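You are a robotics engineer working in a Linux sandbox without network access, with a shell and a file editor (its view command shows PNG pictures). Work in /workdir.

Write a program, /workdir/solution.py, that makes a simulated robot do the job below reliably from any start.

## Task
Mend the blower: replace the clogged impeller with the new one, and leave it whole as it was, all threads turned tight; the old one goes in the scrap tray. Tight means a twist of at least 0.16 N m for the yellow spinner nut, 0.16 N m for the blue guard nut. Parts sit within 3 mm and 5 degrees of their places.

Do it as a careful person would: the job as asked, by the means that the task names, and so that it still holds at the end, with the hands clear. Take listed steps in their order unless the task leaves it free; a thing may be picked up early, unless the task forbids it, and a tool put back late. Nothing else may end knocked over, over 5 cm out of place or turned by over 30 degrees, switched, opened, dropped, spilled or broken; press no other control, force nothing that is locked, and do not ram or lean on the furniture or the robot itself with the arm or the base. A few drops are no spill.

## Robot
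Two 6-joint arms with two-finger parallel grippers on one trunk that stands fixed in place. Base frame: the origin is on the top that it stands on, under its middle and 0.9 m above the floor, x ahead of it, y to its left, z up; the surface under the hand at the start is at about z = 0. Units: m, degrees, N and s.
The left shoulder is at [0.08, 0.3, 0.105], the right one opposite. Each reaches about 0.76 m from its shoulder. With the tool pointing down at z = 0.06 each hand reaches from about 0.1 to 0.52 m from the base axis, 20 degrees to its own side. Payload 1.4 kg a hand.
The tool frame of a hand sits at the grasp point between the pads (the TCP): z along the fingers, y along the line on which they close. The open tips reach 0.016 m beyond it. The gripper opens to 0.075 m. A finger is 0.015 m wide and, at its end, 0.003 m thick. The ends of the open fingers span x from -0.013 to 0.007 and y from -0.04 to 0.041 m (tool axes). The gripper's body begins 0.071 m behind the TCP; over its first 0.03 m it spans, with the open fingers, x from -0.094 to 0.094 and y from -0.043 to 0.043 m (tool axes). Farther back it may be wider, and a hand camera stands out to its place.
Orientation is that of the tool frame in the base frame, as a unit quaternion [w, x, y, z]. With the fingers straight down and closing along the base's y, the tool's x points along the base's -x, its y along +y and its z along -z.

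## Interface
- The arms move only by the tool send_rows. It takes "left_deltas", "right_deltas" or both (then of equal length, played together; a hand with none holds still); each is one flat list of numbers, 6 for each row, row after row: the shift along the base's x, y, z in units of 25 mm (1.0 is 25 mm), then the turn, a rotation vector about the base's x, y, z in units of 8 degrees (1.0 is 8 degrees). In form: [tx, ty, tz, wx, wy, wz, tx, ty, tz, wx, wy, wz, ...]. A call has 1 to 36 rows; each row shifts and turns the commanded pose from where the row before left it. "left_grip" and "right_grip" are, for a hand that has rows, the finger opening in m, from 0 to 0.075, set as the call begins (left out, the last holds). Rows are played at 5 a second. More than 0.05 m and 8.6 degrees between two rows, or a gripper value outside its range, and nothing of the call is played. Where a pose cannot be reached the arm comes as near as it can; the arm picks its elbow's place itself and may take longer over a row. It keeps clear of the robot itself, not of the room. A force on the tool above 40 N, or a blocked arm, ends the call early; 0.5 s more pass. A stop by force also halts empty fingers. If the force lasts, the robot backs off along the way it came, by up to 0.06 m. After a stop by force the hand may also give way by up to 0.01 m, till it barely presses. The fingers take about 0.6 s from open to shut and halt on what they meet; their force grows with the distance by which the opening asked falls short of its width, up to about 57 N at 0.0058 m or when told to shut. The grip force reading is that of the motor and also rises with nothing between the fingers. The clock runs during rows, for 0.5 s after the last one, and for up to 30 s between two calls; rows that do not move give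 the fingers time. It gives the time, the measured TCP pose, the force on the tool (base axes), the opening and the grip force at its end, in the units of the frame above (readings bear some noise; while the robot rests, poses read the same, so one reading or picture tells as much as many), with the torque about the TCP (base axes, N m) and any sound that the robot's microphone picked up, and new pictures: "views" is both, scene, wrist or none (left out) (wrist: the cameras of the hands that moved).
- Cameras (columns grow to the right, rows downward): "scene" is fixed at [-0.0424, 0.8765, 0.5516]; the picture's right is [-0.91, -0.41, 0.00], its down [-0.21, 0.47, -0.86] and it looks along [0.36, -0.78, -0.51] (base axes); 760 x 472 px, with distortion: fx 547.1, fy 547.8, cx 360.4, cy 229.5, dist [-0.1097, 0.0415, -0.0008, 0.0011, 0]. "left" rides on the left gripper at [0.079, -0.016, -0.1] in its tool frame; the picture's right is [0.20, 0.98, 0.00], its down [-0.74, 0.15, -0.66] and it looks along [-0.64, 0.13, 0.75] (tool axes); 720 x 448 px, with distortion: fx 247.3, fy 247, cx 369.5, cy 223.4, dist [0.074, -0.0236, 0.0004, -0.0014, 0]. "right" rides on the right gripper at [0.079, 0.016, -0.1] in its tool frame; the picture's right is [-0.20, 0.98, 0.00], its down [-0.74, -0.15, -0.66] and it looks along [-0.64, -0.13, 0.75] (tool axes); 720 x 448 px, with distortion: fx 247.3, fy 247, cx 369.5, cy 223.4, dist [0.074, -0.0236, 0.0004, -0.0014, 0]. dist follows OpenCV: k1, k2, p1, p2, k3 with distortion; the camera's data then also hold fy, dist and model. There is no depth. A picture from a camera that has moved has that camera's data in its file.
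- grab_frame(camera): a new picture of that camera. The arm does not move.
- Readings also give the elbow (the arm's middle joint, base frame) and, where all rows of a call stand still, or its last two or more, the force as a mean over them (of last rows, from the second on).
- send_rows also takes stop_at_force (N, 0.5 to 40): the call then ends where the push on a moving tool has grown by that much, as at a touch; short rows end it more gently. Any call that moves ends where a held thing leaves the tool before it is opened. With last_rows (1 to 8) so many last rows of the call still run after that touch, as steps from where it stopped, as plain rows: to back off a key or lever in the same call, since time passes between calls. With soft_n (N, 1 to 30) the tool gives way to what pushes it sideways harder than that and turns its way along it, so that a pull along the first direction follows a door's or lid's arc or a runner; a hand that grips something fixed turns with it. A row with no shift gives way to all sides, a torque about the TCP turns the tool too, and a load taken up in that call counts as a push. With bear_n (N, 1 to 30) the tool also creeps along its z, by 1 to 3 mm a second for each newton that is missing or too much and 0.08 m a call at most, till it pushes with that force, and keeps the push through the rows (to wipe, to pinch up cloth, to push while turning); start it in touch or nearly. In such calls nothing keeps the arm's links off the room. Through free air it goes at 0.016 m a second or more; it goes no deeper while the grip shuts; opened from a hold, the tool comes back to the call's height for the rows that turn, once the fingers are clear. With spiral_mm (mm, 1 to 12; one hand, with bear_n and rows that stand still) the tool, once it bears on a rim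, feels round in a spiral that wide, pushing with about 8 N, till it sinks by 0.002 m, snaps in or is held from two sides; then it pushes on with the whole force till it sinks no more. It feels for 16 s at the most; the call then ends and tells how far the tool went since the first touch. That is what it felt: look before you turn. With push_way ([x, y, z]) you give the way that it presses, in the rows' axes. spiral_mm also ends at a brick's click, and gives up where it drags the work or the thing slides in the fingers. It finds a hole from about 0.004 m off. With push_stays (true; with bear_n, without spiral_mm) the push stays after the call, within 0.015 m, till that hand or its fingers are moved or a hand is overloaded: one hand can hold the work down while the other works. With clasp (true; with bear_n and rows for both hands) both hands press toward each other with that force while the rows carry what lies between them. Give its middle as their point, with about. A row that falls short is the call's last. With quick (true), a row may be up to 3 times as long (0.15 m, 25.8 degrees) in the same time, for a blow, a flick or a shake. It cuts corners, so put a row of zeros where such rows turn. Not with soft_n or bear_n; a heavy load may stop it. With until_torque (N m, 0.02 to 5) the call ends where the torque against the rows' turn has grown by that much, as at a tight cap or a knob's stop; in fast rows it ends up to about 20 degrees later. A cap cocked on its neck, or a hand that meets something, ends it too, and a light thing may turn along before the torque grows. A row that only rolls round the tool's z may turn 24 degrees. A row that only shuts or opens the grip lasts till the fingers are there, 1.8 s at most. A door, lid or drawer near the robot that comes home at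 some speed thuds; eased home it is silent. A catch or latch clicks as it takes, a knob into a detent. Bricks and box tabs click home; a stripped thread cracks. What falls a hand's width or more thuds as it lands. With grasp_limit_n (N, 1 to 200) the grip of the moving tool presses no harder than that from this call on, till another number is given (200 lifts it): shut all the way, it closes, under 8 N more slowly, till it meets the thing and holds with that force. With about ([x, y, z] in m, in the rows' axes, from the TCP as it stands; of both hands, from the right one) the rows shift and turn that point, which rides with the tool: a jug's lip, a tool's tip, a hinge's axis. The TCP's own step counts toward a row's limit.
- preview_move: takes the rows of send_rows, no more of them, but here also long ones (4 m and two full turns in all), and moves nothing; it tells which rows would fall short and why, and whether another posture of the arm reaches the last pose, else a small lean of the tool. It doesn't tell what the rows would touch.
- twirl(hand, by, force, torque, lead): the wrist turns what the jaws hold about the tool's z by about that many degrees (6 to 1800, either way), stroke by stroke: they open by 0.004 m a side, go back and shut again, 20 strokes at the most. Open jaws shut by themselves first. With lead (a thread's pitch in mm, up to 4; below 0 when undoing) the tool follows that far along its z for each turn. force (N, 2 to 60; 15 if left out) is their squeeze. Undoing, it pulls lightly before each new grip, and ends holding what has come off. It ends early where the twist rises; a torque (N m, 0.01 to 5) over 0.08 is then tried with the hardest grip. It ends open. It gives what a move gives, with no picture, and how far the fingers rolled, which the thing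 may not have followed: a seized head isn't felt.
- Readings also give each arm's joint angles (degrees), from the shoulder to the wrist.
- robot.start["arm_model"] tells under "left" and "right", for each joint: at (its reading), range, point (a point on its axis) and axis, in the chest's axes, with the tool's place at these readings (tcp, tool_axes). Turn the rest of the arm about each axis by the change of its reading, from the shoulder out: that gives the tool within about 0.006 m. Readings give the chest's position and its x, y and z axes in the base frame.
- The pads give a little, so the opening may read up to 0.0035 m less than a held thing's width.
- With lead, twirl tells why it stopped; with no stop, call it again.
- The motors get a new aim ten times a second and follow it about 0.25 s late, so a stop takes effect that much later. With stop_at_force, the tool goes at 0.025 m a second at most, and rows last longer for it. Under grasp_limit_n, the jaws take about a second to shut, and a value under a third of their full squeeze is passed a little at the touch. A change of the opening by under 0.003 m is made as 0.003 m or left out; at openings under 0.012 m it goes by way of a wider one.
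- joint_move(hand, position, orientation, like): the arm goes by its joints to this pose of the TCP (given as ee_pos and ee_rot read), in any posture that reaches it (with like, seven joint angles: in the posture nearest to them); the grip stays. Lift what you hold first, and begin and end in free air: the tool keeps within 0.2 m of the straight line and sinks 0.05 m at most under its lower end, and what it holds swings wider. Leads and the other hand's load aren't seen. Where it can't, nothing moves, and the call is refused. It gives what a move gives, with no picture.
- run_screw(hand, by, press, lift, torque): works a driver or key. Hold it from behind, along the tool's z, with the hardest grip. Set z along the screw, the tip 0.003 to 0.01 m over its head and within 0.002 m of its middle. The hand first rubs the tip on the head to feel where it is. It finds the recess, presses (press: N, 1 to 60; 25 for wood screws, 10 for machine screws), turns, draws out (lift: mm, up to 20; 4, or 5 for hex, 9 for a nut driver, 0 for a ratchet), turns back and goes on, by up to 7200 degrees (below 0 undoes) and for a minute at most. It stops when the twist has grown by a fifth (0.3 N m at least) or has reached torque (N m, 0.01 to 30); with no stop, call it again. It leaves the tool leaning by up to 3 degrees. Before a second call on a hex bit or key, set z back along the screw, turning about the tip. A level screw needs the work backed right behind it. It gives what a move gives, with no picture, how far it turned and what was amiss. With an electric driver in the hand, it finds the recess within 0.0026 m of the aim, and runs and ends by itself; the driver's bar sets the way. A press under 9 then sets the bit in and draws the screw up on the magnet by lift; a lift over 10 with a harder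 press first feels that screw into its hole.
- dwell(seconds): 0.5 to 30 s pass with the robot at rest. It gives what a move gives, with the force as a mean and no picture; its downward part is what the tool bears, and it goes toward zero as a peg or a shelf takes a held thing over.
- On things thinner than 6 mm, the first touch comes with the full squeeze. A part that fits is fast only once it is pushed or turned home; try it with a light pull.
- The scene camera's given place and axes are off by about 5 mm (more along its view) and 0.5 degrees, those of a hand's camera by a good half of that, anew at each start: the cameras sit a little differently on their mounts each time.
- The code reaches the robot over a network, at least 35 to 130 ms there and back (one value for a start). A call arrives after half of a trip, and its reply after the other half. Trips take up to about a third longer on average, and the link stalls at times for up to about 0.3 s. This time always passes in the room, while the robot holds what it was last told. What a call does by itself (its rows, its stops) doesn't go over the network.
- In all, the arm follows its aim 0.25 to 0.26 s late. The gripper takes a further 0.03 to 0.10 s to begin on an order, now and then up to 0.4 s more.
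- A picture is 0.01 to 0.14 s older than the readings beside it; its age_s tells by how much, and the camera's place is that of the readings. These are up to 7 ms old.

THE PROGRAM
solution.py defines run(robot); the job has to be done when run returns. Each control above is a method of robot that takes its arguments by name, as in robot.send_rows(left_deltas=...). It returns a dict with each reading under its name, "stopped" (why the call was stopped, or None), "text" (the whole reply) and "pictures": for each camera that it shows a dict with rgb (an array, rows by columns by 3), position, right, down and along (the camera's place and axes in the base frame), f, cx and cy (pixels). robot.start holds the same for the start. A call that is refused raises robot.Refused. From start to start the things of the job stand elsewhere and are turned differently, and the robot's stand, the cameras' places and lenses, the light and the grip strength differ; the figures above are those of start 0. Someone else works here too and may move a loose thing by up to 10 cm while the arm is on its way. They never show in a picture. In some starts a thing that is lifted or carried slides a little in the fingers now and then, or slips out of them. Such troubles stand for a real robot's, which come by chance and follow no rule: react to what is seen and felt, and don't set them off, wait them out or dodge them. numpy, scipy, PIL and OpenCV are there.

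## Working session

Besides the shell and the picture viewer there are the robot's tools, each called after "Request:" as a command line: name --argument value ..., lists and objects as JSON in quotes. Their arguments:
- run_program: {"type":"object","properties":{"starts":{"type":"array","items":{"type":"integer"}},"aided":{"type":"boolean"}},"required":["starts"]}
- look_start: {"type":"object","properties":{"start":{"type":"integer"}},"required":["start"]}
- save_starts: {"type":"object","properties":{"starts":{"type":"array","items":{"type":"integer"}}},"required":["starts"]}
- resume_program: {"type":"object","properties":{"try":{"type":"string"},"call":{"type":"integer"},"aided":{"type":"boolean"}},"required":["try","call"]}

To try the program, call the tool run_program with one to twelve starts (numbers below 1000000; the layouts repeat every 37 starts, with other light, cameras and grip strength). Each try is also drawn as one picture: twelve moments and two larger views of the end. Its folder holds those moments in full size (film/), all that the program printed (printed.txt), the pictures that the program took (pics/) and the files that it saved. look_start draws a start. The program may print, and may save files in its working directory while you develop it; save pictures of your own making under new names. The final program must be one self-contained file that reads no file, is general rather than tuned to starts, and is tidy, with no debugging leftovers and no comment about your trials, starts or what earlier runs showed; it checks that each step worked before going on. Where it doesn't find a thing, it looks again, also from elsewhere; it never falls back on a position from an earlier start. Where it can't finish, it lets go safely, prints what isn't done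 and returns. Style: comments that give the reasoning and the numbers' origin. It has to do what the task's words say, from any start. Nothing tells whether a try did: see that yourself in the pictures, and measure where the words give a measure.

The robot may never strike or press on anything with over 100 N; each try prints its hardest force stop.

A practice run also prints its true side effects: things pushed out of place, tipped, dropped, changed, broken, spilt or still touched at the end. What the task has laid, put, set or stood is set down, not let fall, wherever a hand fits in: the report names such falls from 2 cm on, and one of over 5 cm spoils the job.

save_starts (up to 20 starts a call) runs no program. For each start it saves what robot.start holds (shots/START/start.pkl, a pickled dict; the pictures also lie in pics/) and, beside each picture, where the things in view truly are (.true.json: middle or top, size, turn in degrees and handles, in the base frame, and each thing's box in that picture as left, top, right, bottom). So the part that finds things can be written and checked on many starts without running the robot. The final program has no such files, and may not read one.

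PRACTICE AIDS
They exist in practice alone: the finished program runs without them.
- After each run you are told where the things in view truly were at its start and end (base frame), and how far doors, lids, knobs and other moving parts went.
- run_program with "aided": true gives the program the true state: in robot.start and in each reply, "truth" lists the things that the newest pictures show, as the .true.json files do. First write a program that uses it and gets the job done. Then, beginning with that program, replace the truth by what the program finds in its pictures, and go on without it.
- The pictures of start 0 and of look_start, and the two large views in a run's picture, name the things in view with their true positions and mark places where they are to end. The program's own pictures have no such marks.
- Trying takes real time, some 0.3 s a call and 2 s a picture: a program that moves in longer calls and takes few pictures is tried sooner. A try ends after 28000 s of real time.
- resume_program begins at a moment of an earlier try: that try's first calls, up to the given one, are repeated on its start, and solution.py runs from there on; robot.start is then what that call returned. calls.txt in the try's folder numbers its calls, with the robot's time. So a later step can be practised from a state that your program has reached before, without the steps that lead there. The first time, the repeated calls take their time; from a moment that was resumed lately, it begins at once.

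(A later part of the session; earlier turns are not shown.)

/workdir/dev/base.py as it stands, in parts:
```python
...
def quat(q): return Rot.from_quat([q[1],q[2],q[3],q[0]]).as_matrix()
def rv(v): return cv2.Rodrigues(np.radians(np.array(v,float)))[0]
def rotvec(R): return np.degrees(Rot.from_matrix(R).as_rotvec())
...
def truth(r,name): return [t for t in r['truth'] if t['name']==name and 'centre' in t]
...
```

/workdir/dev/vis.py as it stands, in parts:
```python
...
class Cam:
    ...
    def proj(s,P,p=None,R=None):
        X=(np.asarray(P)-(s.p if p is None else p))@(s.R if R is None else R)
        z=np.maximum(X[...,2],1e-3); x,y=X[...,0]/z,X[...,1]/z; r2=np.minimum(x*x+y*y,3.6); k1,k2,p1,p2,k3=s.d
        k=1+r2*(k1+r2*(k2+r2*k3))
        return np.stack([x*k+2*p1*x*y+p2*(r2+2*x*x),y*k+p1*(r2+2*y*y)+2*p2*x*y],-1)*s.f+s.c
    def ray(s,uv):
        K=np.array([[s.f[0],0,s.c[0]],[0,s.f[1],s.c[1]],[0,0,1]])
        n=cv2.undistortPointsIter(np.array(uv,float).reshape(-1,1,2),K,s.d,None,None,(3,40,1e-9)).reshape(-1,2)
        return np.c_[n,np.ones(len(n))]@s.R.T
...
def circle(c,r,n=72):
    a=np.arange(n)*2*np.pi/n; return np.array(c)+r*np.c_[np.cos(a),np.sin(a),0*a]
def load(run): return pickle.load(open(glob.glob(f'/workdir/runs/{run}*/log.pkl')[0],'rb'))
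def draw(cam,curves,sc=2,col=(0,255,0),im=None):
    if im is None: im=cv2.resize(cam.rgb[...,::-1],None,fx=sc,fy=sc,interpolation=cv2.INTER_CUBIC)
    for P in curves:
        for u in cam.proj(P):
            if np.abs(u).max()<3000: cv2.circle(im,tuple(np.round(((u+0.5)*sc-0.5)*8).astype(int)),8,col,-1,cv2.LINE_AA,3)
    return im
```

```bash
cd /workdir/dev; cat > t.py <<'E'
from vis import *
g=None; ims=[]
for s in (1,2,3,4,5,6,9,23):
    L=load(f'007_start{s}/')
    G=truth(L[0],'grey inlet guard')[0]; g=G['centre'][:2]
    C=[circle([*g,.120],.087),circle([*g,.120],.058),circle([*g,.14],.012,24)]+[circle([*t['centre'][:2],.137],.013,24) for t in truth(L[0],'blue guard nut')]
    P=L[3]['pictures']; ims.append(draw(Cam(list(P.values())[0]),C,sc=1)[:330,60:660])
ims.append(ims[0]*0)
cv2.imwrite('/workdir/dev/m.jpg',np.vstack([np.hstack(ims[i:i+3]) for i in (0,3,6)]),[1,92])
L=load('005'); im=L[12]['pictures']['left']['rgb'][...,::-1]; im2=L[17]['pictures']['left']['rgb'][...,::-1]
cv2.imwrite('/workdir/dev/m2.jpg',np.hstack([cv2.resize(im[0:260,340:720],None,fx=2.6,fy=2.6,interpolation=cv2.INTER_CUBIC),cv2.resize(im2[0:260,40:420],None,fx=2.6,fy=2.6,interpolation=cv2.INTER_CUBIC)]),[1,92])
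E
sed -i "s#runs/{run}\*/log.pkl#runs/{run}*log.pkl' if run.endswith('/') else f'/workdir/runs/{run}*/log.pkl#" vis.py; grep -n "def load" vis.py; python3 t.py
```

```text
20:def load(run): return pickle.load(open(glob.glob(f'/workdir/runs/{run}*log.pkl' if run.endswith('/') else f'/workdir/runs/{run}*/log.pkl')[0],'rb'))
```

View /workdir/dev/m.jpg

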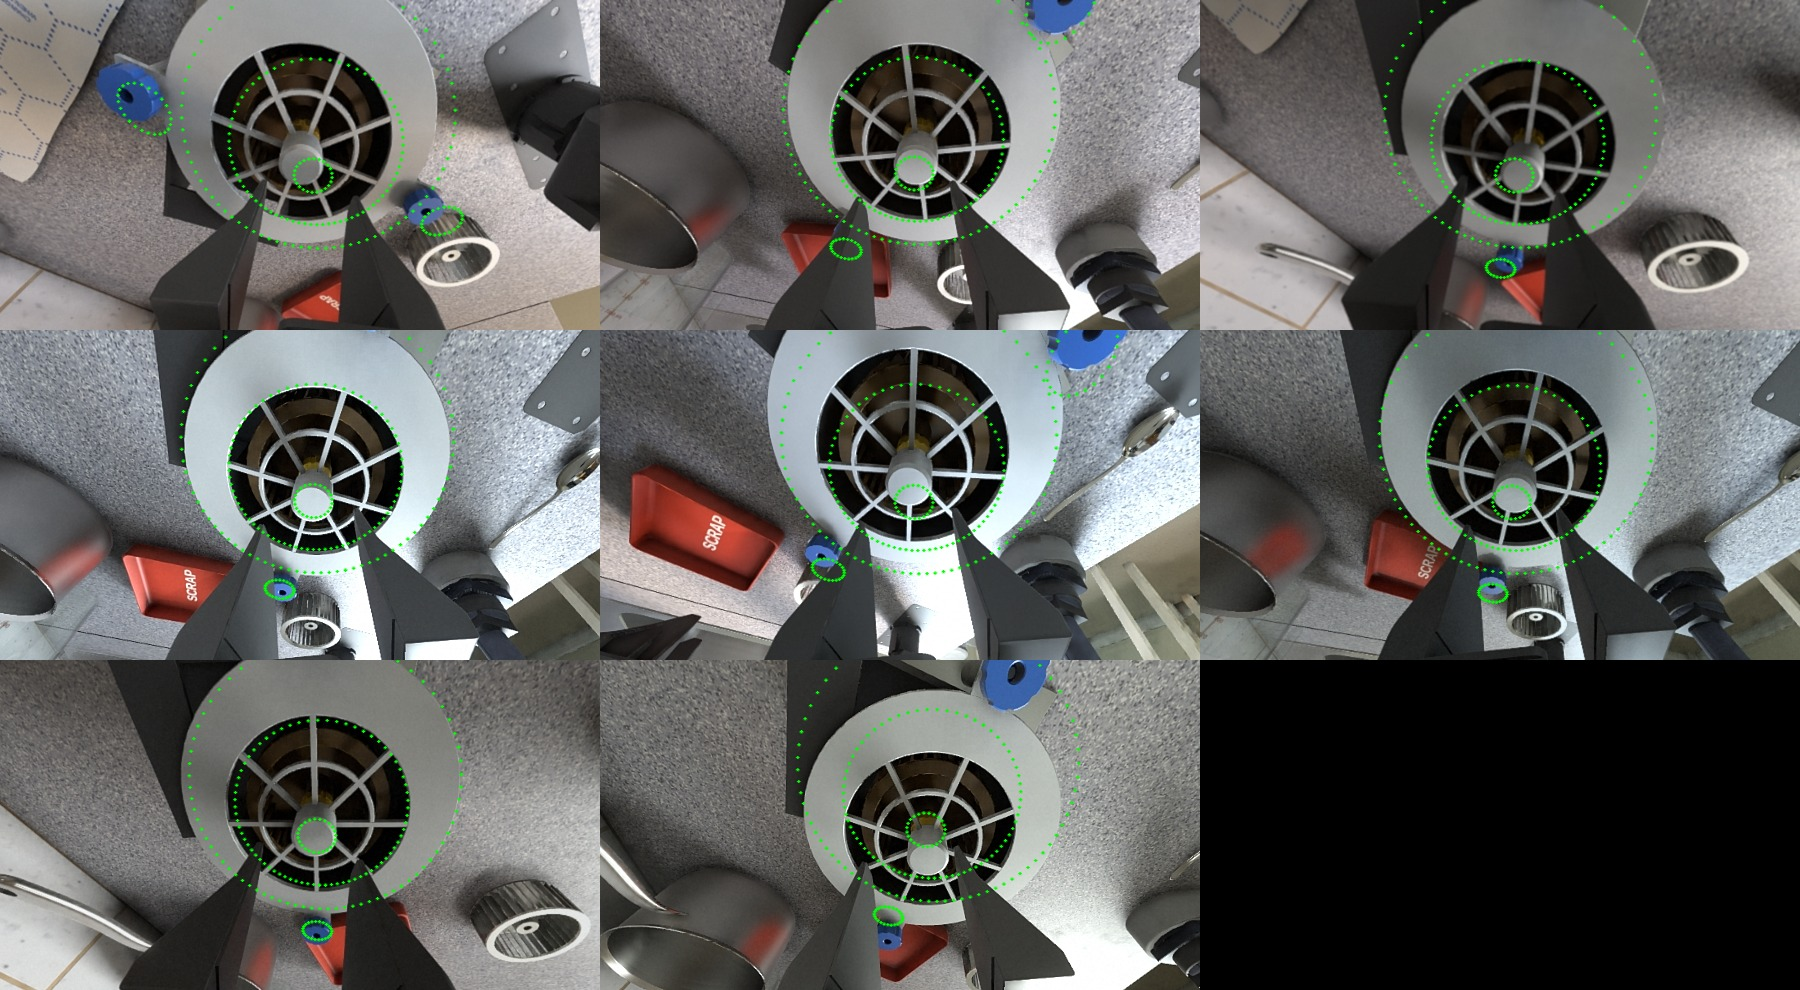

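View /workdir/dev/m2.jpg

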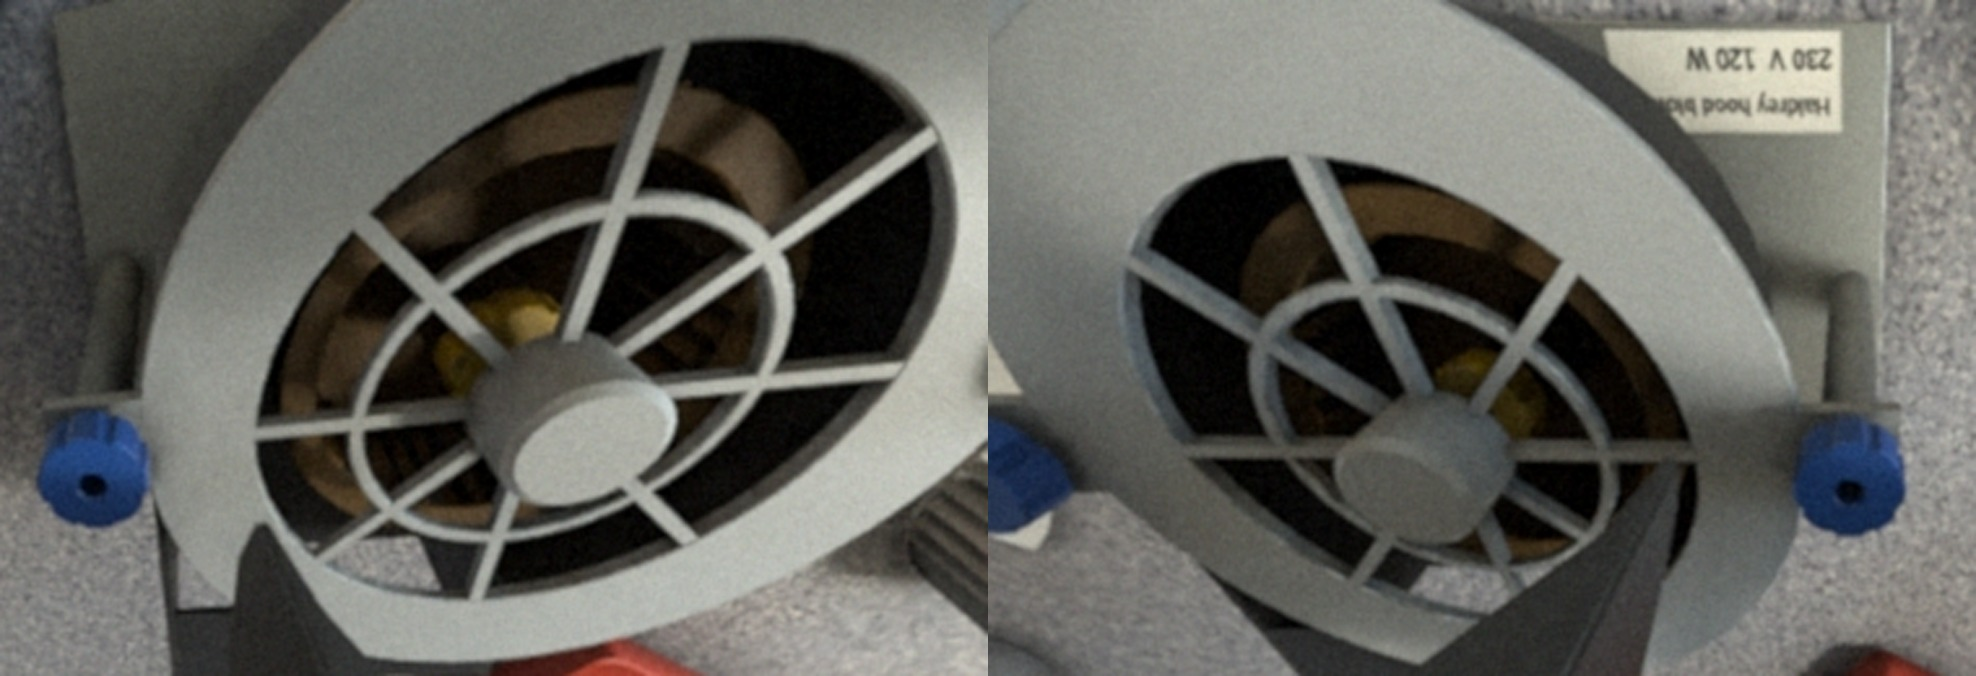

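```bash
cd /workdir/dev; cat > fit.py <<'E'
from vis import *
from scipy.ndimage import map_coordinates
# an edge model is an array of rows: x y z(top) nx ny drop(polarity wall height) polarity
def ring(c,r,z,out,drop,pol,n):
    a=(np.arange(n)+.5)*2*np.pi/n; u=np.c_[np.cos(a),np.sin(a)]
    return np.c_[np.array(c)+r*u,np.full(n,z),u*out,np.full(n,drop),np.full(n,pol)]
def seg(a,b,z,drop,pol,n):
    a,b=np.array(a,float),np.array(b,float); t=(np.arange(n)+.5)/n; d=(b-a)/np.linalg.norm(b-a)
    return np.c_[a+t[:,None]*(b-a),np.full(n,z),np.tile([d[1],-d[0]],(n,1)),np.full(n,drop),np.full(n,pol)]
def place(M,xy,yaw):
    R=rv([0,0,yaw])[:2,:2]; M=M.copy(); M[:,:2]=M[:,:2]@R.T+np.array(xy)[:2]; M[:,3:5]=M[:,3:5]@R.T; return M
G0=dict(ro=.087,ri=.058,zt=.120,th=.004,r1=.0325,r2=.0355,zs=.120,ths=.003,w=.0017,rk=.0115,zk=.14,rn=.0125,zn=.137,rh=.003,d=.098)
def guard(G=G0,nuts=True):
    M=[ring((0,0),G['ro'],G['zt'],1,G['th'],0,120),ring((0,0),G['ri'],G['zt'],-1,G['th'],1,96),
       ring((0,0),G['r1'],G['zs'],-1,G['ths'],1,32),ring((0,0),G['r2'],G['zs'],1,G['ths'],1,32),ring((0,0),G['rk'],G['zk'],1,.02,0,24)]
    for k in range(8):
        for a,b,n in ((.017,.03,3),(.039,.055,5)):
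            M+=[place(seg((a,-G['w']),(b,-G['w']),G['zs'],G['ths'],1,n),(0,0),45*k),place(seg((b,G['w']),(a,G['w']),G['zs'],G['ths'],1,n),(0,0),45*k)]
    if nuts:
        for s in (-1,1): M+=[ring((s*G['d'],0),G['rn'],G['zn'],1,.016,2,24),ring((s*G['d'],0),G['rh'],G['zn'],-1,0,1,10)]
    return np.vstack(M)
def prep(cam):
    im=cam.rgb.astype(np.float32); cam.im=cv2.GaussianBlur(im,(0,0),0.8); cam.lum=np.sqrt(cam.im.mean(2)+10)*16
    cam.gx=cv2.Sobel(cv2.GaussianBlur(cam.lum,(0,0),1.5),-1,1,0)/8; cam.gy=cv2.Sobel(cv2.GaussianBlur(cam.lum,(0,0),1.5),-1,0,1)/8
def geom(cam,M,p,R):
    P=M[:,:3]; N=np.c_[M[:,3:5],np.zeros(len(M))]; T=np.cross([0,0,1.],N)
    u=cam.proj(P,p,R); t=cam.proj(P+T*1e-4,p,R)-u; t/=np.linalg.norm(t,axis=1)[:,None]+1e-12
    n=np.c_[t[:,1],-t[:,0]]; n*=np.sign(((cam.proj(P+N*1e-4,p,R)-u)*n).sum(1))[:,None]
    w=((cam.proj(P-M[:,5:6]*[0,0,1],p,R)-u)*n).sum(1)
    ok=(u>3).all(1)&(u<np.array(cam.rgb.shape[1::-1])-4).all(1)&((P-p)@R[:,2]>0.02)
    return u,n,w,ok
def shift_search(cam,M,p,R,rad=60):
    u,n,w,ok=geom(cam,M,p,R); use=ok&(M[:,6]==1)&(w<2.5); u=np.round(u[use]).astype(int); n=n[use]
    gx,gy=[cv2.copyMakeBorder(g,rad,rad,rad,rad,0) for g in (cam.gx,cam.gy)]; S=0
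    for (x,y),(a,b) in zip(u,n): S=S+np.clip(-(gx[y:y+2*rad+1,x:x+2*rad+1]*a+gy[y:y+2*rad+1,x:x+2*rad+1]*b),-6,6)
    j,i=np.unravel_index(S.argmax(),S.shape); return np.array([i-rad,j-rad]),u.mean(0),S.max()/len(u)
def measure(cam,M,p,R,rad):
    u,n,w,ok=geom(cam,M,p,R); ok&=w<1.0
    s=np.arange(-rad-1,rad+1.01,0.5); t=np.c_[-n[:,1],n[:,0]]; prof=0
    for k in (-1.5,0,1.5):
        X=(u[:,None]+s[None,:,None]*n[:,None]+k*t[:,None]).astype(np.float32)
        prof=prof+cv2.remap(cam.im,X[...,0],X[...,1],cv2.INTER_LINEAR,borderMode=cv2.BORDER_REPLICATE)/3
    d=prof[:,:-2]-prof[:,2:]; s=s[1:-1]; lum=d.mean(2)
    g=np.where(M[:,6:7]==1,lum,np.where(M[:,6:7]==2,d[...,2]-d[...,0],np.linalg.norm(d,axis=2)/1.7))
    pk=(g[:,1:-1]>=g[:,:-2])&(g[:,1:-1]>g[:,2:]); sc=np.where(pk,np.minimum(g[:,1:-1],15)*np.exp(-.5*(s[1:-1]/rad*1.3)**2),0)
    j=sc.argmax(1)+1; i=np.arange(len(M)); a,b,c=g[i,j-1],g[i,j],g[i,j+1]
    off=s[j]+0.25*(a-c)/np.minimum(a-2*b+c,-1e-6); ok&=(sc.max(1)>0)&(b>2.5)
    return u+off[:,None]*n,n,ok,np.clip(b/10,0,1)
def refine(cam,M,p,R,rads=(10,7,5,3,2,2),sp=.01,sr=4.):
    p0,R0=p,R; c=M[:,:3].mean(0)
    for rad in rads:
        e,n,ok,wt=measure(cam,M,p,R,rad); e,n,wt,P=e[ok],n[ok],wt[ok],M[ok,:3]
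        f=lambda x:((cam.proj(P,p+x[:3],rv(x[3:])@R)-e)*n).sum(1)
        for _ in range(4):
            r=f(np.zeros(6)); h=np.array([1e-5]*3+[1e-2]*3); Jm=np.array([(f(np.eye(6)[k]*h[k])-r)/h[k] for k in range(6)]).T
            W=wt/(1+(r/(rad/4))**2)**2; Pr=np.diag([1/sp**2]*3+[1/sr**2]*3); x0=np.r_[p-p0,rotvec(R@R0.T)]
            H=Jm.T@(Jm*W[:,None])+Pr; x=-np.linalg.solve(H,Jm.T@(W*r)+Pr@x0); p=p+x[:3]; R=rv(x[3:])@R
    return p,R,(ok,e,n,wt,r)
def solve(cam,M):
    prep(cam); sh,c,sc=shift_search(cam,M,cam.p,cam.R)
    a,b=cam.ray([c+sh,c]); a/=np.linalg.norm(a); b/=np.linalg.norm(b); R=rv(np.degrees(np.cross(a,b)))@cam.R
    return refine(cam,M,cam.p,R)
E
cat > t.py <<'E'
from fit import *
from scipy.optimize import least_squares
from scipy.sparse import lil_matrix
V=[]
for run in ['005_start0/']+[f'007_start{s}/' for s in (1,2,3,4,5,6,9,23)]:
    L=load(run); G=truth(L[0],'grey inlet guard')[0]
    for i,r in enumerate(L[1:19],1):
        for h in r['pictures']:
            if h!='scene':
                cam=Cam(r['pictures'][h]); cam.tp,cam.tR,_=solve(cam,place(guard(),G['centre'],G['yaw'])); V.append((run,i,h,cam,G,r))
Gp=dict(G0); keys=['ri','r1','r2','zs','w','rk','zk','rn','zn','rh','ro']
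for it in range(3):
    D=[]
    for run,i,h,cam,G,r in V:
        cam.tp,cam.tR,(ok,e,n,wt,res)=refine(cam,place(guard(Gp),G['centre'],G['yaw']),cam.tp,cam.tR,rads=(4,3,2.5),sp=.05,sr=20)
        D.append((ok,e,n,wt)); cam.q=(np.abs(res)<0.7).mean()
    use=[k for k in range(len(V)) if V[k][3].q>0.6]
    # Schur solve for the geometry
    H=np.zeros((len(keys),)*2); b=np.zeros(len(keys))
    for k in use:
        run,i,h,cam,G,r=V[k]; ok,e,n,wt=D[k]
        def f(x,g):
            return ((cam.proj(place(guard(g),G['centre'],G['yaw'])[ok,:3],cam.tp+x[:3],rv(x[3:])@cam.tR)-e)*n).sum(1)
        r0=f(np.zeros(6),Gp); hh=[1e-5]*3+[1e-2]*3
        A=np.array([(f(np.eye(6)[j]*hh[j],Gp)-r0)/hh[j] for j in range(6)]).T
        B=np.array([(f(np.zeros(6),{**Gp,q:Gp[q]+1e-5})-r0)/1e-5 for q in keys]).T
        W=np.sqrt(wt/(1+(r0/1.0)**2)**2)[:,None]; A,B,r0=A*W,B*W,r0*W[:,0]
        B=B-A@np.linalg.lstsq(A,B,rcond=None)[0]; H+=B.T@B; b+=B.T@r0
    dx=-np.linalg.solve(H,b)
    for q,d in zip(keys,dx): Gp[q]+=d
    print(len(use),len(V),{q:round(Gp[q]*1000,2) for q in keys})
out=[]
for run,i,h,cam,G,r in V:
    Rr=quat(r[h+'_ee_rot']); pr=np.array(r[h+'_ee_pos']); dR=cam.tR@cam.R.T; tp=cam.tp+dR@(pr-cam.p)
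    q=np.array(r[h+'_joint angles'])[J]
    print(run[4:],i,'q%.2f'%cam.q,'dTCP',np.round((tp-pr)*1000,1),'dR',np.round(rotvec(dR),1),np.round(q).astype(int))
    out.append((run,i,h,cam.q,cam.tp,cam.tR,cam.p,cam.R,{k:v for k,v in r.items() if k!='pictures'}))
pickle.dump(out,open('poses.pkl','wb'))
ims=[]
for k in (3,10,15,20,44,-2):
    run,i,h,cam,G,r=V[k]; cam.p,cam.R=cam.tp,cam.tR; ims.append(draw(cam,[place(guard(Gp),G['centre'],G['yaw'])[:,:3]],sc=1.4)[:450])
cv2.imwrite('m.jpg',np.vstack([np.hstack(ims[i:i+2]) for i in (0,2,4)]),[1,92])
E
time python3 t.py
```

```text
57 65 {'ri': np.float64(58.11), 'r1': np.float64(32.51), 'r2': np.float64(35.7), 'zs': np.float64(120.15), 'w': np.float64(1.77), 'rk': np.float64(11.69), 'zk': np.float64(140.17), 'rn': np.float64(12.64), 'zn': np.float64(136.4), 'rh': np.float64(3.08), 'ro': np.float64(87.06)}
60 65 {'ri': np.float64(58.25), 'r1': np.float64(32.52), 'r2': np.float64(36.13), 'zs': np.float64(120.24), 'w': np.float64(1.79), 'rk': np.float64(11.83), 'zk': np.float64(140.2), 'rn': np.float64(12.69), 'zn': np.float64(136.19), 'rh': np.float64(3.11), 'ro': np.float64(87.07)}
60 65 {'ri': np.float64(58.45), 'r1': np.float64(32.58), 'r2': np.float64(36.85), 'zs': np.float64(120.31), 'w': np.float64(1.79), 'rk': np.float64(11.91), 'zk': np.float64(140.25), 'rn': np.float64(12.7), 'zn': np.float64(136.15), 'rh': np.float64(3.11), 'ro': np.float64(87.1)}
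start0/ 2 q0.61 dTCP [-2.   0.9 -0.3] dR [-0.5 -0.3  0.4] [ 39 -18  93  84  90   0]
start0/ 3 q0.62 dTCP [-2.8 -3.3 -2.8] dR [ 1.1 -1.8  0.6] [38  6 79 85 90  0]
start0/ 4 q0.82 dTCP [-3.2 -0.6  1.7] dR [ 0.1 -0.6  0. ] [38 11 81 85 90  0]
start0/ 5 q0.83 dTCP [-1.2 -2.4  1.7] dR [ 0.2 -0.4  0.1] [32  8 85 85 90 53]
start0/ 6 q0.83 dTCP [ 0.7 -1.5  1.8] dR [ 0.4 -0.5  0.2] [30  2 92 85 90 91]
start0/ 7 q0.85 dTCP [-2.4  0.1  1.6] dR [ 0.1 -0.7  0.4] [39 12 81 85 90  0]
start0/ 8 q0.84 dTCP [-2.2  2.   1.9] dR [ 0.1 -0.5  0.4] [ 46   8  86  85  90 -53]
start0/ 9 q0.77 dTCP [-1.   3.   2.2] dR [ 0.1 -0.6  0.4] [ 47   2  92  85  90 -91]
start0/ 10 q0.80 dTCP [-3.2 -0.9  1.5] dR [ 0.  -0.6  0. ] [39 12 81 85 90  0]
start0/ 11 q0.57 dTCP [-8.1  3.4  0.3] dR [-2.6 -5.6 -0.6] [42 28 57 84 90  0]
start0/ 12 q0.74 dTCP [-1.9  0.1 -2.4] dR [ 1.  -0.8  0.1] [36 26 63 84 90 54]
start0/ 13 q0.88 dTCP [-2.8  2.   2. ] dR [-0.  -0.5  0.4] [ 48  26  63  84  91 -54]
start0/ 14 q0.81 dTCP [-3.1 -0.8  1.6] dR [ 0.1 -0.7  0. ] [39 10 81 84 90  0]
start0/ 15 q0.73 dTCP [-2.  -0.5  2.2] dR [ 0.1 -0.3  0.2] [ 33  -9 102  85  90   0]
start0/ 16 q0.74 dTCP [-1.3 -0.3  2. ] dR [-0.  -0.3  0.5] [ 33  -8 104  84  90   0]
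start0/ 17 q0.65 dTCP [ 2.8 -1.4 -2.5] dR [-0.5 -0.9 -0.1] [ 22 -12 107  84  90  49]
start0/ 18 q0.69 dTCP [-1.6  1.9  1.7] dR [ 0.1 -0.6  0.4] [ 43 -12 107  85  90 -50]
start1/ 2 q0.67 dTCP [-0.8 11.7 -0.6] dR [2.2 1.6 1.6] [44  1 87 85 90  0]
start1/ 3 q0.80 dTCP [-1.   7.3  3.2] dR [1.6 2.8 1.3] [34 -4 96 85 90 70]
start1/ 4 q0.64 dTCP [-0.3 10.9  0.2] dR [3.  1.1 2. ] [44  3 88 85 90  0]
start1/ 5 q0.66 dTCP [ 2.  15.7 -2. ] dR [2.  0.7 2.2] [ 53  -4  95  85  90 -70]
start1/ 6 q0.58 dTCP [-1.8 13.2 -9.1] dR [ 5.6 -1.3  1.7] [50 21 66 84 90  0]
start1/ 7 q0.62 dTCP [-1.6  9.8  2.9] dR [0.9 3.4 1.8] [ 32 -17 107  85  90   0]
start2/ 2 q0.86 dTCP [-2.5  5.8  0.9] dR [-0.4 -2.4  1.4] [37 10 77 85 90  0]
start2/ 3 q0.85 dTCP [-2.2  3.7  2.2] dR [-0.1 -2.4  1.2] [ 45   6  85  85  90 -72]
start2/ 4 q0.86 dTCP [-2.8  6.2  0.6] dR [-0.3 -2.4  1.5] [37 12 78 85 90  0]
start2/ 5 q0.88 dTCP [-0.3  6.1  0.6] dR [-0.7 -2.1  1.6] [29  6 85 85 90 72]
start2/ 6 q0.58 dTCP [-2.8  1.3  3.2] dR [3.4 0.3 2.4] [44 28 56 84 90  0]
start2/ 7 q0.77 dTCP [-0.5  3.6  0.6] dR [-0.6 -2.2  1.5] [23 -2 95 85 90  0]
start3/ 2 q0.80 dTCP [-1.8 -8.2  4.9] dR [-1.3 -3.7 -0.1] [30 14 74 84 90  0]
start3/ 3 q0.69 dTCP [ 0.5 -4.2  1.3] dR [ 0.7 -4.1 -0.4] [23 10 81 85 90 72]
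start3/ 4 q0.79 dTCP [-2.  -8.5  4.2] dR [-1.2 -3.8 -0.1] [30 15 74 84 90  0]
start3/ 5 q0.76 dTCP [-5.7 -9.6  5.4] dR [-1.7 -3.6 -0.1] [ 38  10  81  85  90 -72]
start3/ 6 q0.89 dTCP [ 0.4 -4.3  5.4] dR [-0.2 -4.  -0.3] [14 19 69 84 90  0]
start3/ 7 q0.67 dTCP [ -3.1 -11.7  -1.6] dR [-2.1 -4.1 -0.4] [48 17 72 85 90  0]
start4/ 2 q0.80 dTCP [-1.2 -0.3  0.3] dR [-0.9 -1.1 -1.3] [42  5 83 85 90  0]
start4/ 3 q0.83 dTCP [-1.2 -2.9  1.4] dR [-0.7 -1.6 -1.4] [ 51   1  91  85  90 -71]
start4/ 4 q0.79 dTCP [-1.1  0.5  0.3] dR [-1.  -1.2 -1.1] [42  7 84 85 90  0]
start4/ 5 q0.88 dTCP [ 0.6 -0.7 -0.3] dR [-1.2 -0.9 -1. ] [33  1 92 85 90 70]
start4/ 6 q0.66 dTCP [-2.5 -4.   3.5] dR [ 0.6 -0.3  0. ] [55 20 67 85 90  0]
start4/ 7 q0.77 dTCP [-0.3 -0.1  0.7] dR [-1.4 -0.9 -1.2] [22 -2 95 85 90  0]
start5/ 2 q0.88 dTCP [-7.5  6.9  0. ] dR [ 1.8 -0.9  1. ] [49  6 82 84 90  0]
start5/ 3 q0.82 dTCP [-8.5  6.9 -1.1] dR [ 2.1 -0.3  0.7] [ 58   2  90  84  90 -71]
start5/ 4 q0.84 dTCP [-7.2  6.9 -0.4] dR [ 1.8 -0.8  1. ] [49  8 82 84 90  0]
start5/ 5 q0.59 dTCP [-3.6  6.1 -1.7] dR [ 0.2 -0.4  0.8] [40  2 90 85 90 71]
start5/ 6 q0.63 dTCP [-10.   -2.2   7.5] dR [ 5.1 -0.4  2.1] [54 25 60 84 90  0]
start5/ 7 q0.70 dTCP [-6.3  6.8  0.7] dR [ 2.  -1.3  0.9] [ 38 -10 102  85  90   0]
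start6/ 2 q0.78 dTCP [-3.4  0.2  3.3] dR [1.3 0.1 2. ] [39  9 79 85 90  0]
start6/ 3 q0.82 dTCP [0.7 3.4 2.7] dR [1.  0.4 1.7] [ 47   4  88  85  90 -71]
start6/ 4 q0.81 dTCP [-3.1  0.   3.1] dR [1.3 0.2 1.8] [39 10 80 85 90  0]
start6/ 5 q0.70 dTCP [-5.5  3.8  0.7] dR [ 0.1 -0.9  1.7] [30  4 88 84 89 71]
start6/ 6 q0.98 dTCP [-2.8 -0.4  1.4] dR [1.  0.3 2. ] [53 22 65 84 90  0]
start6/ 7 q0.81 dTCP [-2.6 -0.1  4.4] dR [ 1.5 -0.5  1.6] [20  4 89 85 90  0]
start9/ 2 q0.85 dTCP [ 2.9  0.  -6. ] dR [-0.   1.5 -1.3] [24 20 66 84 90  0]
start9/ 3 q0.81 dTCP [-0.2  2.1 -5.2] dR [-0.8  1.4 -1.1] [17 16 74 85 89 73]
start9/ 4 q0.85 dTCP [ 3.4  1.6 -5.9] dR [-0.2  1.5 -1. ] [24 22 66 84 90  0]
start9/ 5 q0.86 dTCP [ 1.2 -1.6 -7.8] dR [-0.1  1.2 -0.9] [ 31  16  74  85  91 -73]
start9/ 6 q0.82 dTCP [ 4.9  1.5 -7.1] dR [ 0.5  1.5 -1. ] [39 25 61 84 90  0]
start9/ 7 q0.89 dTCP [ 2.4  1.3 -5. ] dR [-0.7  1.3 -1. ] [ 8 23 64 84 90  0]
start23/ 2 q0.66 dTCP [ -0.1 -11.8  -9.7] dR [-3.9  3.5  1.5] [29 22 62 83 90  0]
start23/ 3 q0.68 dTCP [  6.5 -14.2  -8.2] dR [-4.1  3.2  1.2] [ 36  18  71  83  91 -73]
start23/ 4 q0.65 dTCP [  0.1 -10.2  -8.5] dR [-4.6  3.1  1.3] [28 24 62 82 90  0]
start23/ 5 q0.55 dTCP [-0.1 -3.5 -7.8] dR [-3.7  6.1  0.7] [22 18 72 83 89 73]
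start23/ 6 q0.67 dTCP [ -3.  -20.6  -8.2] dR [-4.4  2.1  0.2] [39 36 44 80 90  0]
start23/ 7 q0.80 dTCP [-4.4 -5.4 -1.4] dR [-3.4  5.3  1.6] [14 15 76 84 90  0]
real	0m9.102s
user	0m8.564s
sys	0m0.632s
```

View /workdir/dev/m.jpg

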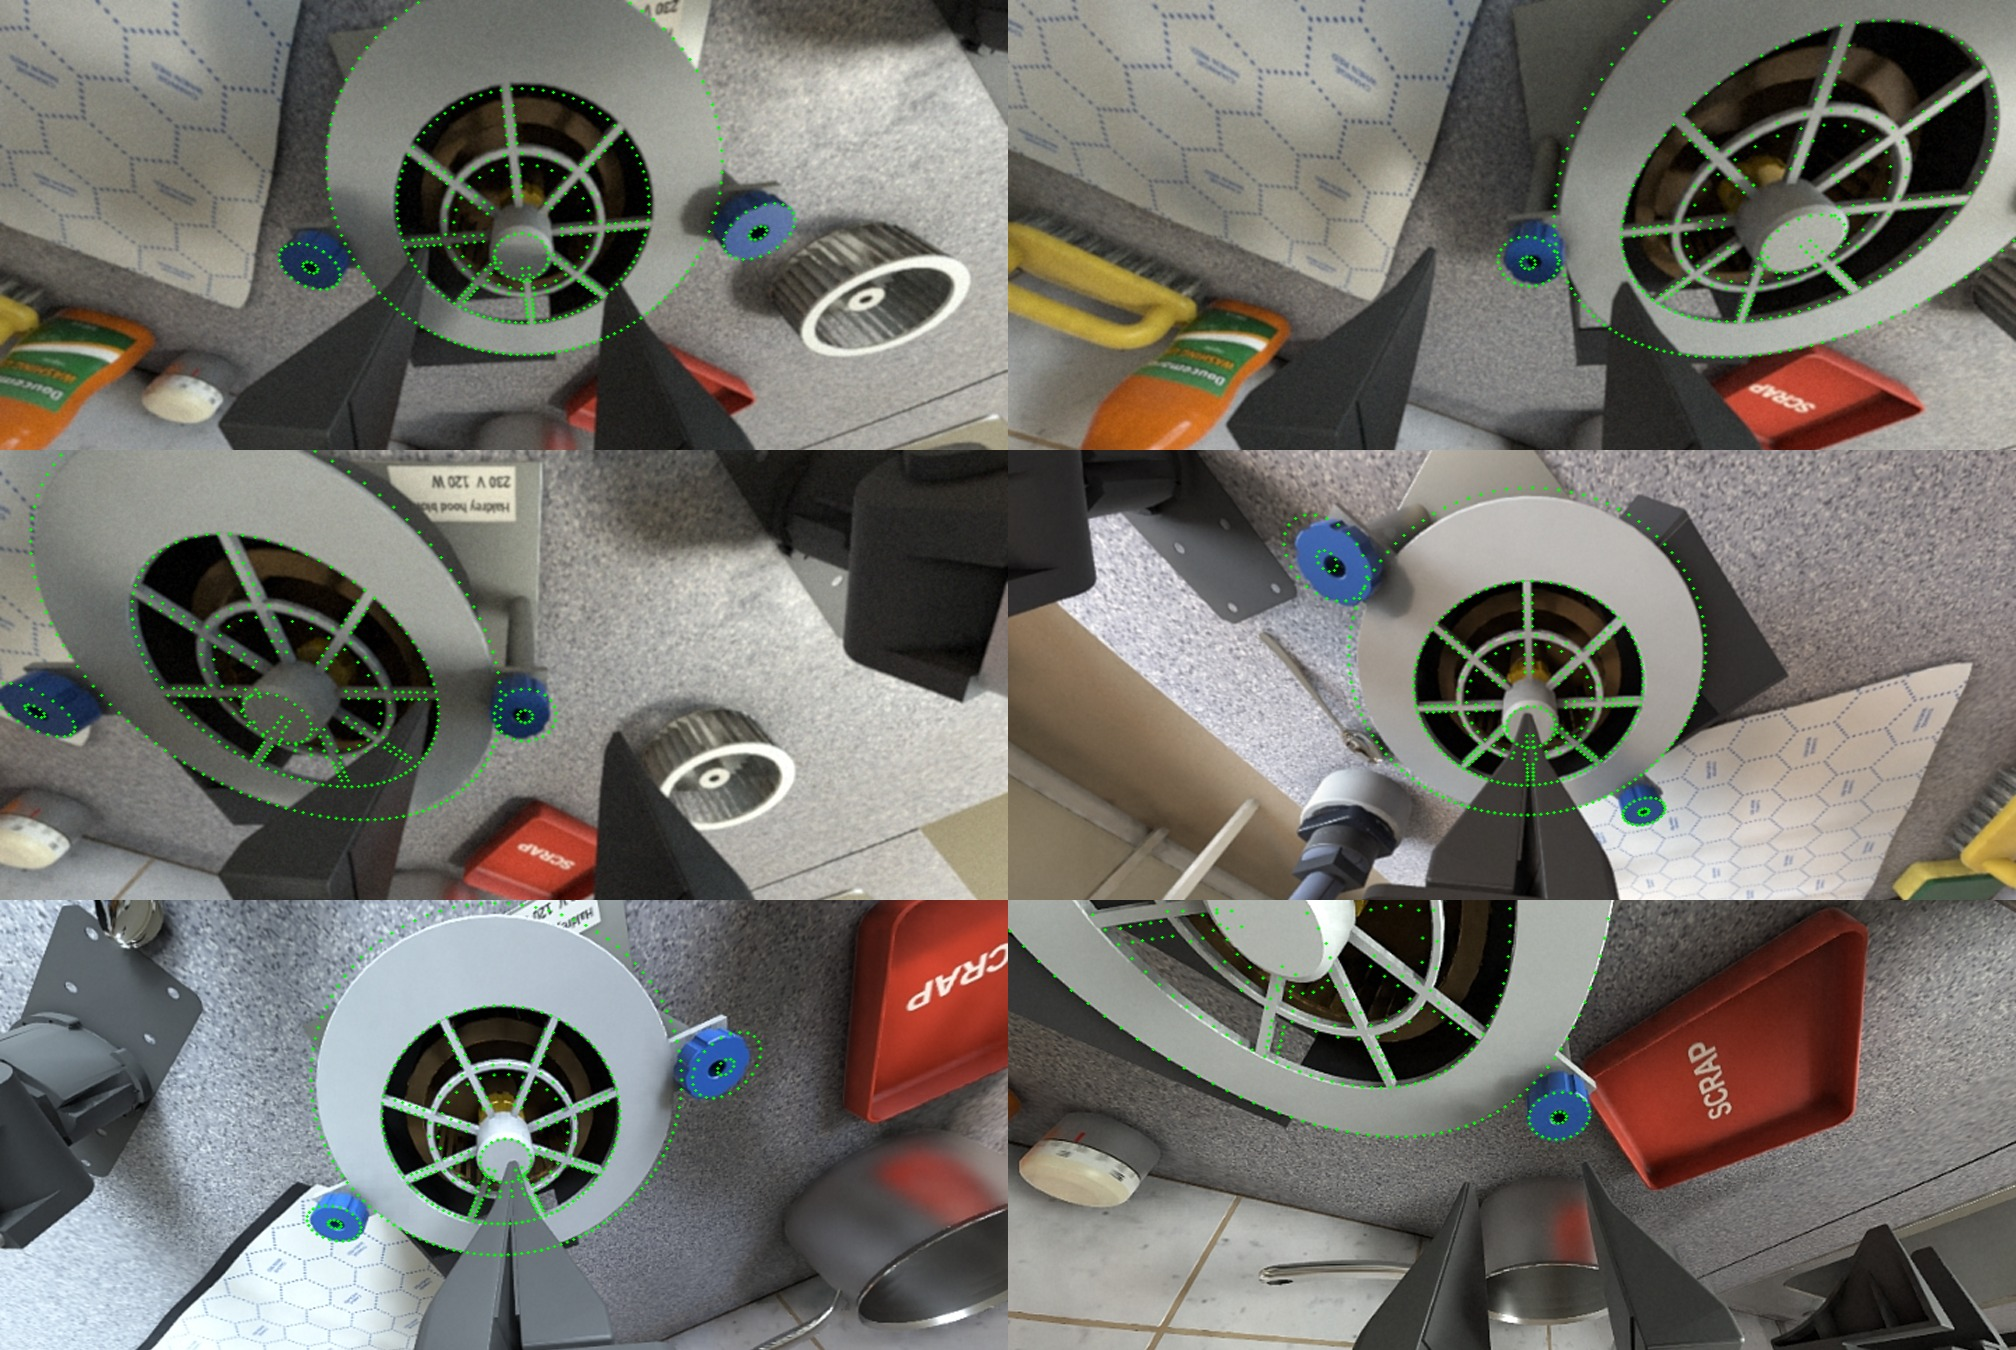

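```bash
cd /workdir/dev; python3 - <<'E'
s=open('fit.py').read()
s=s.replace("ri=.058,zt=.120,th=.004,r1=.0325,r2=.0355","ri=.060,zt=.120,th=.004,r1=.036,r2=.039").replace("rk=.0115","rk=.012").replace("zn=.137","zn=.136").replace("(.017,.03,3),(.039,.055,5)","(.017,.033,4),(.042,.057,4)")
a=s.index("def measure"); b=s.index("def refine")
s=s[:a]+'''def measure(cam,M,p,R,rad):
    u,n,w,ok=geom(cam,M,p,R); ok&=w<1.0
    s=np.arange(-rad-4,rad+4.01,0.5); t=np.c_[-n[:,1],n[:,0]]; S=[]
    for k in (-2.5,-1.25,0,1.25,2.5):
        X=(u[:,None]+s[None,:,None]*n[:,None]+k*t[:,None]).astype(np.float32)
        S.append(cv2.remap(cam.im,X[...,0],X[...,1],cv2.INTER_LINEAR,borderMode=cv2.BORDER_REPLICATE))
    S=np.array(S); prof=S.mean(0); rough=S.mean(3).std(0)
    d=prof[:,6:-8]-prof[:,8:-6]; s=s[7:-7]; lum=d.mean(2)
    rough=sum(rough[:,k:k+len(s)] for k in range(0,5))/5
    g=np.where(M[:,6:7]==1,lum,np.where(M[:,6:7]==2,d[...,2]-d[...,0],np.linalg.norm(d,axis=2)/1.7))
    q=g/(1+rough); pk=(g[:,1:-1]>=g[:,:-2])&(g[:,1:-1]>g[:,2:])
    sc=np.where(pk,np.tanh(q[:,1:-1]/8)*np.exp(-.5*(s[1:-1]/rad)**2),0)
    j=sc.argmax(1)+1; i=np.arange(len(M)); a,b,c=g[i,j-1],g[i,j],g[i,j+1]
    off=s[j]+0.25*(a-c)/np.minimum(a-2*b+c,-1e-6); ok&=(sc.max(1)>0)&(q[i,j]>1.2)
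    return u+off[:,None]*n,n,ok,np.tanh(q[i,j]/4)
'''+s[b:]
s=s.replace("rads=(10,7,5,3,2,2)","rads=(14,10,7,5,3,2,2)").replace("(rad/4)","(rad/3)")
open('fit.py','w').write(s)
t=open('t.py').read().replace("{q:round(Gp[q]*1000,2) for q in keys}","{q:round(float(Gp[q])*1000,2) for q in keys}")
open('t.py','w').write(t)
E
python3 t.py | cut -c1-160
```

```text
65 65 {'ri': 59.93, 'r1': 35.98, 'r2': 38.94, 'zs': 119.86, 'w': 1.82, 'rk': 12.04, 'zk': 140.02, 'rn': 12.59, 'zn': 135.93, 'rh': 3.06, 'ro': 86.96}
65 65 {'ri': 59.89, 'r1': 35.96, 'r2': 38.93, 'zs': 119.83, 'w': 1.86, 'rk': 12.07, 'zk': 140.01, 'rn': 12.63, 'zn': 135.9, 'rh': 3.08, 'ro': 86.93}
65 65 {'ri': 59.88, 'r1': 35.95, 'r2': 38.93, 'zs': 119.81, 'w': 1.87, 'rk': 12.1, 'zk': 139.98, 'rn': 12.64, 'zn': 135.89, 'rh': 3.09, 'ro': 86.92}
start0/ 2 q0.88 dTCP [-4.   0.7  1. ] dR [ 0.  -0.4  0.1] [ 39 -18  93  84  90   0]
start0/ 3 q0.89 dTCP [-3.7 -0.5  1.3] dR [ 0.  -0.6  0.1] [38  6 79 85 90  0]
start0/ 4 q0.91 dTCP [-3.2 -0.7  1.5] dR [ 0.1 -0.7  0.1] [38 11 81 85 90  0]
start0/ 5 q0.91 dTCP [-1.2 -2.5  1.4] dR [ 0.3 -0.5  0.1] [32  8 85 85 90 53]
start0/ 6 q0.89 dTCP [ 0.6 -1.6  1.5] dR [ 0.5 -0.6  0.3] [30  2 92 85 90 91]
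start0/ 7 q0.89 dTCP [-2.3 -0.   1.3] dR [ 0.1 -0.7  0.4] [39 12 81 85 90  0]
start0/ 8 q0.93 dTCP [-2.1  1.9  1.6] dR [ 0.1 -0.5  0.3] [ 46   8  86  85  90 -53]
start0/ 9 q0.87 dTCP [-0.8  2.8  1.9] dR [ 0.1 -0.5  0.4] [ 47   2  92  85  90 -91]
start0/ 10 q0.89 dTCP [-3.2 -1.1  1.2] dR [ 0.1 -0.7  0.1] [39 12 81 85 90  0]
start0/ 11 q0.97 dTCP [-2.8 -0.1  1.1] dR [0.2 0.  0.2] [42 28 57 84 90  0]
start0/ 12 q0.92 dTCP [-2.1 -2.4  1.5] dR [ 0.3 -0.5  0.1] [36 26 63 84 90 54]
start0/ 13 q0.90 dTCP [-2.7  1.6  1.4] dR [ 0.2 -0.3  0.3] [ 48  26  63  84  91 -54]
start0/ 14 q0.88 dTCP [-3.  -1.   1.3] dR [ 0.2 -0.7  0.1] [39 10 81 84 90  0]
start0/ 15 q0.92 dTCP [-2.3 -0.4  1.8] dR [ 0.  -0.4  0.2] [ 33  -9 102  85  90   0]
start0/ 16 q0.89 dTCP [-1.5 -0.1  1.6] dR [-0.  -0.4  0.4] [ 33  -8 104  84  90   0]
start0/ 17 q0.88 dTCP [-0.5 -1.3  2.4] dR [ 0.3 -0.4  0. ] [ 22 -12 107  84  90  49]
start0/ 18 q0.95 dTCP [-1.6  2.   1.5] dR [ 0.1 -0.6  0.3] [ 43 -12 107  85  90 -50]
start1/ 2 q0.90 dTCP [-1.5 13.3  3.1] dR [2.1 2.7 1.4] [44  1 87 85 90  0]
start1/ 3 q0.90 dTCP [-1.   7.1  3. ] dR [1.7 2.8 1.3] [34 -4 96 85 90 70]
start1/ 4 q0.85 dTCP [-0.9 13.2  3.9] dR [2.2 2.4 1.6] [44  3 88 85 90  0]
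start1/ 5 q0.86 dTCP [ 4.3 17.3  1.7] dR [2.7 2.2 1.7] [ 53  -4  95  85  90 -70]
start1/ 6 q0.94 dTCP [-0.6 14.4  2.5] dR [2.8 2.9 1.3] [50 21 66 84 90  0]
start1/ 7 q0.95 dTCP [-2.8 10.2  3.9] dR [1.4 3.  1.3] [ 32 -17 107  85  90   0]
start2/ 2 q0.93 dTCP [-2.4  5.6  0.6] dR [-0.3 -2.4  1.4] [37 10 77 85 90  0]
start2/ 3 q0.90 dTCP [-2.1  3.4  1.9] dR [ 0.1 -2.3  1.3] [ 45   6  85  85  90 -72]
start2/ 4 q0.92 dTCP [-2.8  6.1  0.4] dR [-0.3 -2.4  1.5] [37 12 78 85 90  0]
start2/ 5 q0.95 dTCP [-0.3  6.   0.2] dR [-0.7 -2.2  1.6] [29  6 85 85 90 72]
start2/ 6 q0.93 dTCP [-3.1  6.1  0.1] dR [-0.4 -2.2  1.1] [44 28 56 84 90  0]
start2/ 7 q0.95 dTCP [-0.5  3.6  0.3] dR [-0.5 -2.2  1.5] [23 -2 95 85 90  0]
start3/ 2 q0.89 dTCP [-1.8 -8.3  4.7] dR [-1.3 -3.8 -0.2] [30 14 74 84 90  0]
start3/ 3 q0.90 dTCP [-1.  -4.7  4.5] dR [-0.6 -4.3 -0.4] [23 10 81 85 90 72]
start3/ 4 q0.88 dTCP [-2.  -8.5  3.9] dR [-1.2 -3.9 -0.1] [30 15 74 84 90  0]
start3/ 5 q0.80 dTCP [-5.6 -9.8  5.1] dR [-1.7 -3.6 -0. ] [ 38  10  81  85  90 -72]
start3/ 6 q0.92 dTCP [ 0.4 -4.3  5.2] dR [-0.2 -4.  -0.3] [14 19 69 84 90  0]
start3/ 7 q0.91 dTCP [ -6.1 -12.8   2.6] dR [-2.1 -3.4 -0.3] [48 17 72 85 90  0]
start4/ 2 q0.93 dTCP [-1.2 -0.6  0.1] dR [-0.8 -1.  -1.2] [42  5 83 85 90  0]
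start4/ 3 q0.91 dTCP [-1.  -3.   1.1] dR [-0.6 -1.5 -1.4] [ 51   1  91  85  90 -71]
start4/ 4 q0.92 dTCP [-1.   0.1  0.1] dR [-0.9 -1.1 -1.1] [42  7 84 85 90  0]
start4/ 5 q0.93 dTCP [ 0.7 -1.  -0.6] dR [-1.2 -1.  -1. ] [33  1 92 85 90 70]
start4/ 6 q0.94 dTCP [-1.2 -0.8 -0.1] dR [-0.7 -1.2 -1.4] [55 20 67 85 90  0]
start4/ 7 q0.93 dTCP [-0.1 -0.3  0.2] dR [-1.2 -0.9 -1.2] [22 -2 95 85 90  0]
start5/ 2 q0.95 dTCP [-7.4  6.6 -0.1] dR [ 1.9 -0.9  1. ] [49  6 82 84 90  0]
start5/ 3 q0.90 dTCP [-8.4  6.8 -1.3] dR [ 2.2 -0.2  0.7] [ 58   2  90  84  90 -71]
start5/ 4 q0.95 dTCP [-7.1  6.6 -0.6] dR [ 2.  -0.9  0.9] [49  8 82 84 90  0]
start5/ 5 q0.92 dTCP [-5.9  6.3  2.3] dR [ 1.5 -0.6  1. ] [40  2 90 85 90 71]
start5/ 6 q0.91 dTCP [-5.6  5.1 -1.5] dR [ 1.6 -0.8  0.8] [54 25 60 84 90  0]
start5/ 7 q0.96 dTCP [-6.3  6.7  0.3] dR [ 2.1 -1.3  0.8] [ 38 -10 102  85  90   0]
start6/ 2 q0.93 dTCP [-3.4 -0.1  3. ] dR [1.4 0.1 2. ] [39  9 79 85 90  0]
start6/ 3 q0.92 dTCP [0.7 3.4 2.4] dR [1.1 0.4 1.7] [ 47   4  88  85  90 -71]
start6/ 4 q0.91 dTCP [-2.9 -0.1  2.8] dR [1.4 0.2 1.9] [39 10 80 85 90  0]
start6/ 5 q0.92 dTCP [-6.4  4.1  4.8] dR [ 1.5 -0.2  2. ] [30  4 88 84 89 71]
start6/ 6 q0.97 dTCP [-2.8 -0.5  1.4] dR [1.  0.5 2.1] [53 22 65 84 90  0]
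start6/ 7 q0.94 dTCP [-2.5 -0.2  4. ] dR [ 1.6 -0.5  1.7] [20  4 89 85 90  0]
start9/ 2 q0.94 dTCP [ 2.9 -0.  -6.2] dR [-0.1  1.4 -1.3] [24 20 66 84 90  0]
start9/ 3 q0.88 dTCP [-0.2  1.9 -5.4] dR [-0.7  1.5 -1.1] [17 16 74 85 89 73]
start9/ 4 q0.93 dTCP [ 3.4  1.5 -6.2] dR [-0.2  1.5 -1. ] [24 22 66 84 90  0]
start9/ 5 q0.89 dTCP [ 1.3 -1.7 -8. ] dR [-0.1  1.2 -0.9] [ 31  16  74  85  91 -73]
start9/ 6 q0.92 dTCP [ 4.9  1.5 -7.4] dR [ 0.6  1.4 -1. ] [39 25 61 84 90  0]
start9/ 7 q0.90 dTCP [ 2.3  1.4 -5.3] dR [-0.8  1.3 -1. ] [ 8 23 64 84 90  0]
start23/ 2 q0.92 dTCP [ -1.5 -12.2  -6. ] dR [-4.6  4.4  1.3] [29 22 62 83 90  0]
start23/ 3 q0.86 dTCP [  7.5 -15.7  -4.7] dR [-5.1  3.7  1.4] [ 36  18  71  83  91 -73]
start23/ 4 q0.93 dTCP [ -1.1 -11.1  -5.5] dR [-4.6  4.2  1.5] [28 24 62 82 90  0]
start23/ 5 q0.92 dTCP [-2.8 -2.5 -8. ] dR [-4.1  4.8  1.8] [22 18 72 83 89 73]
start23/ 6 q0.88 dTCP [  0.7 -17.8 -11.8] dR [-5.6  3.5  1.1] [39 36 44 80 90  0]
start23/ 7 q0.95 dTCP [-4.2 -5.5 -1.8] dR [-3.3  5.3  1.6] [14 15 76 84 90  0]
```

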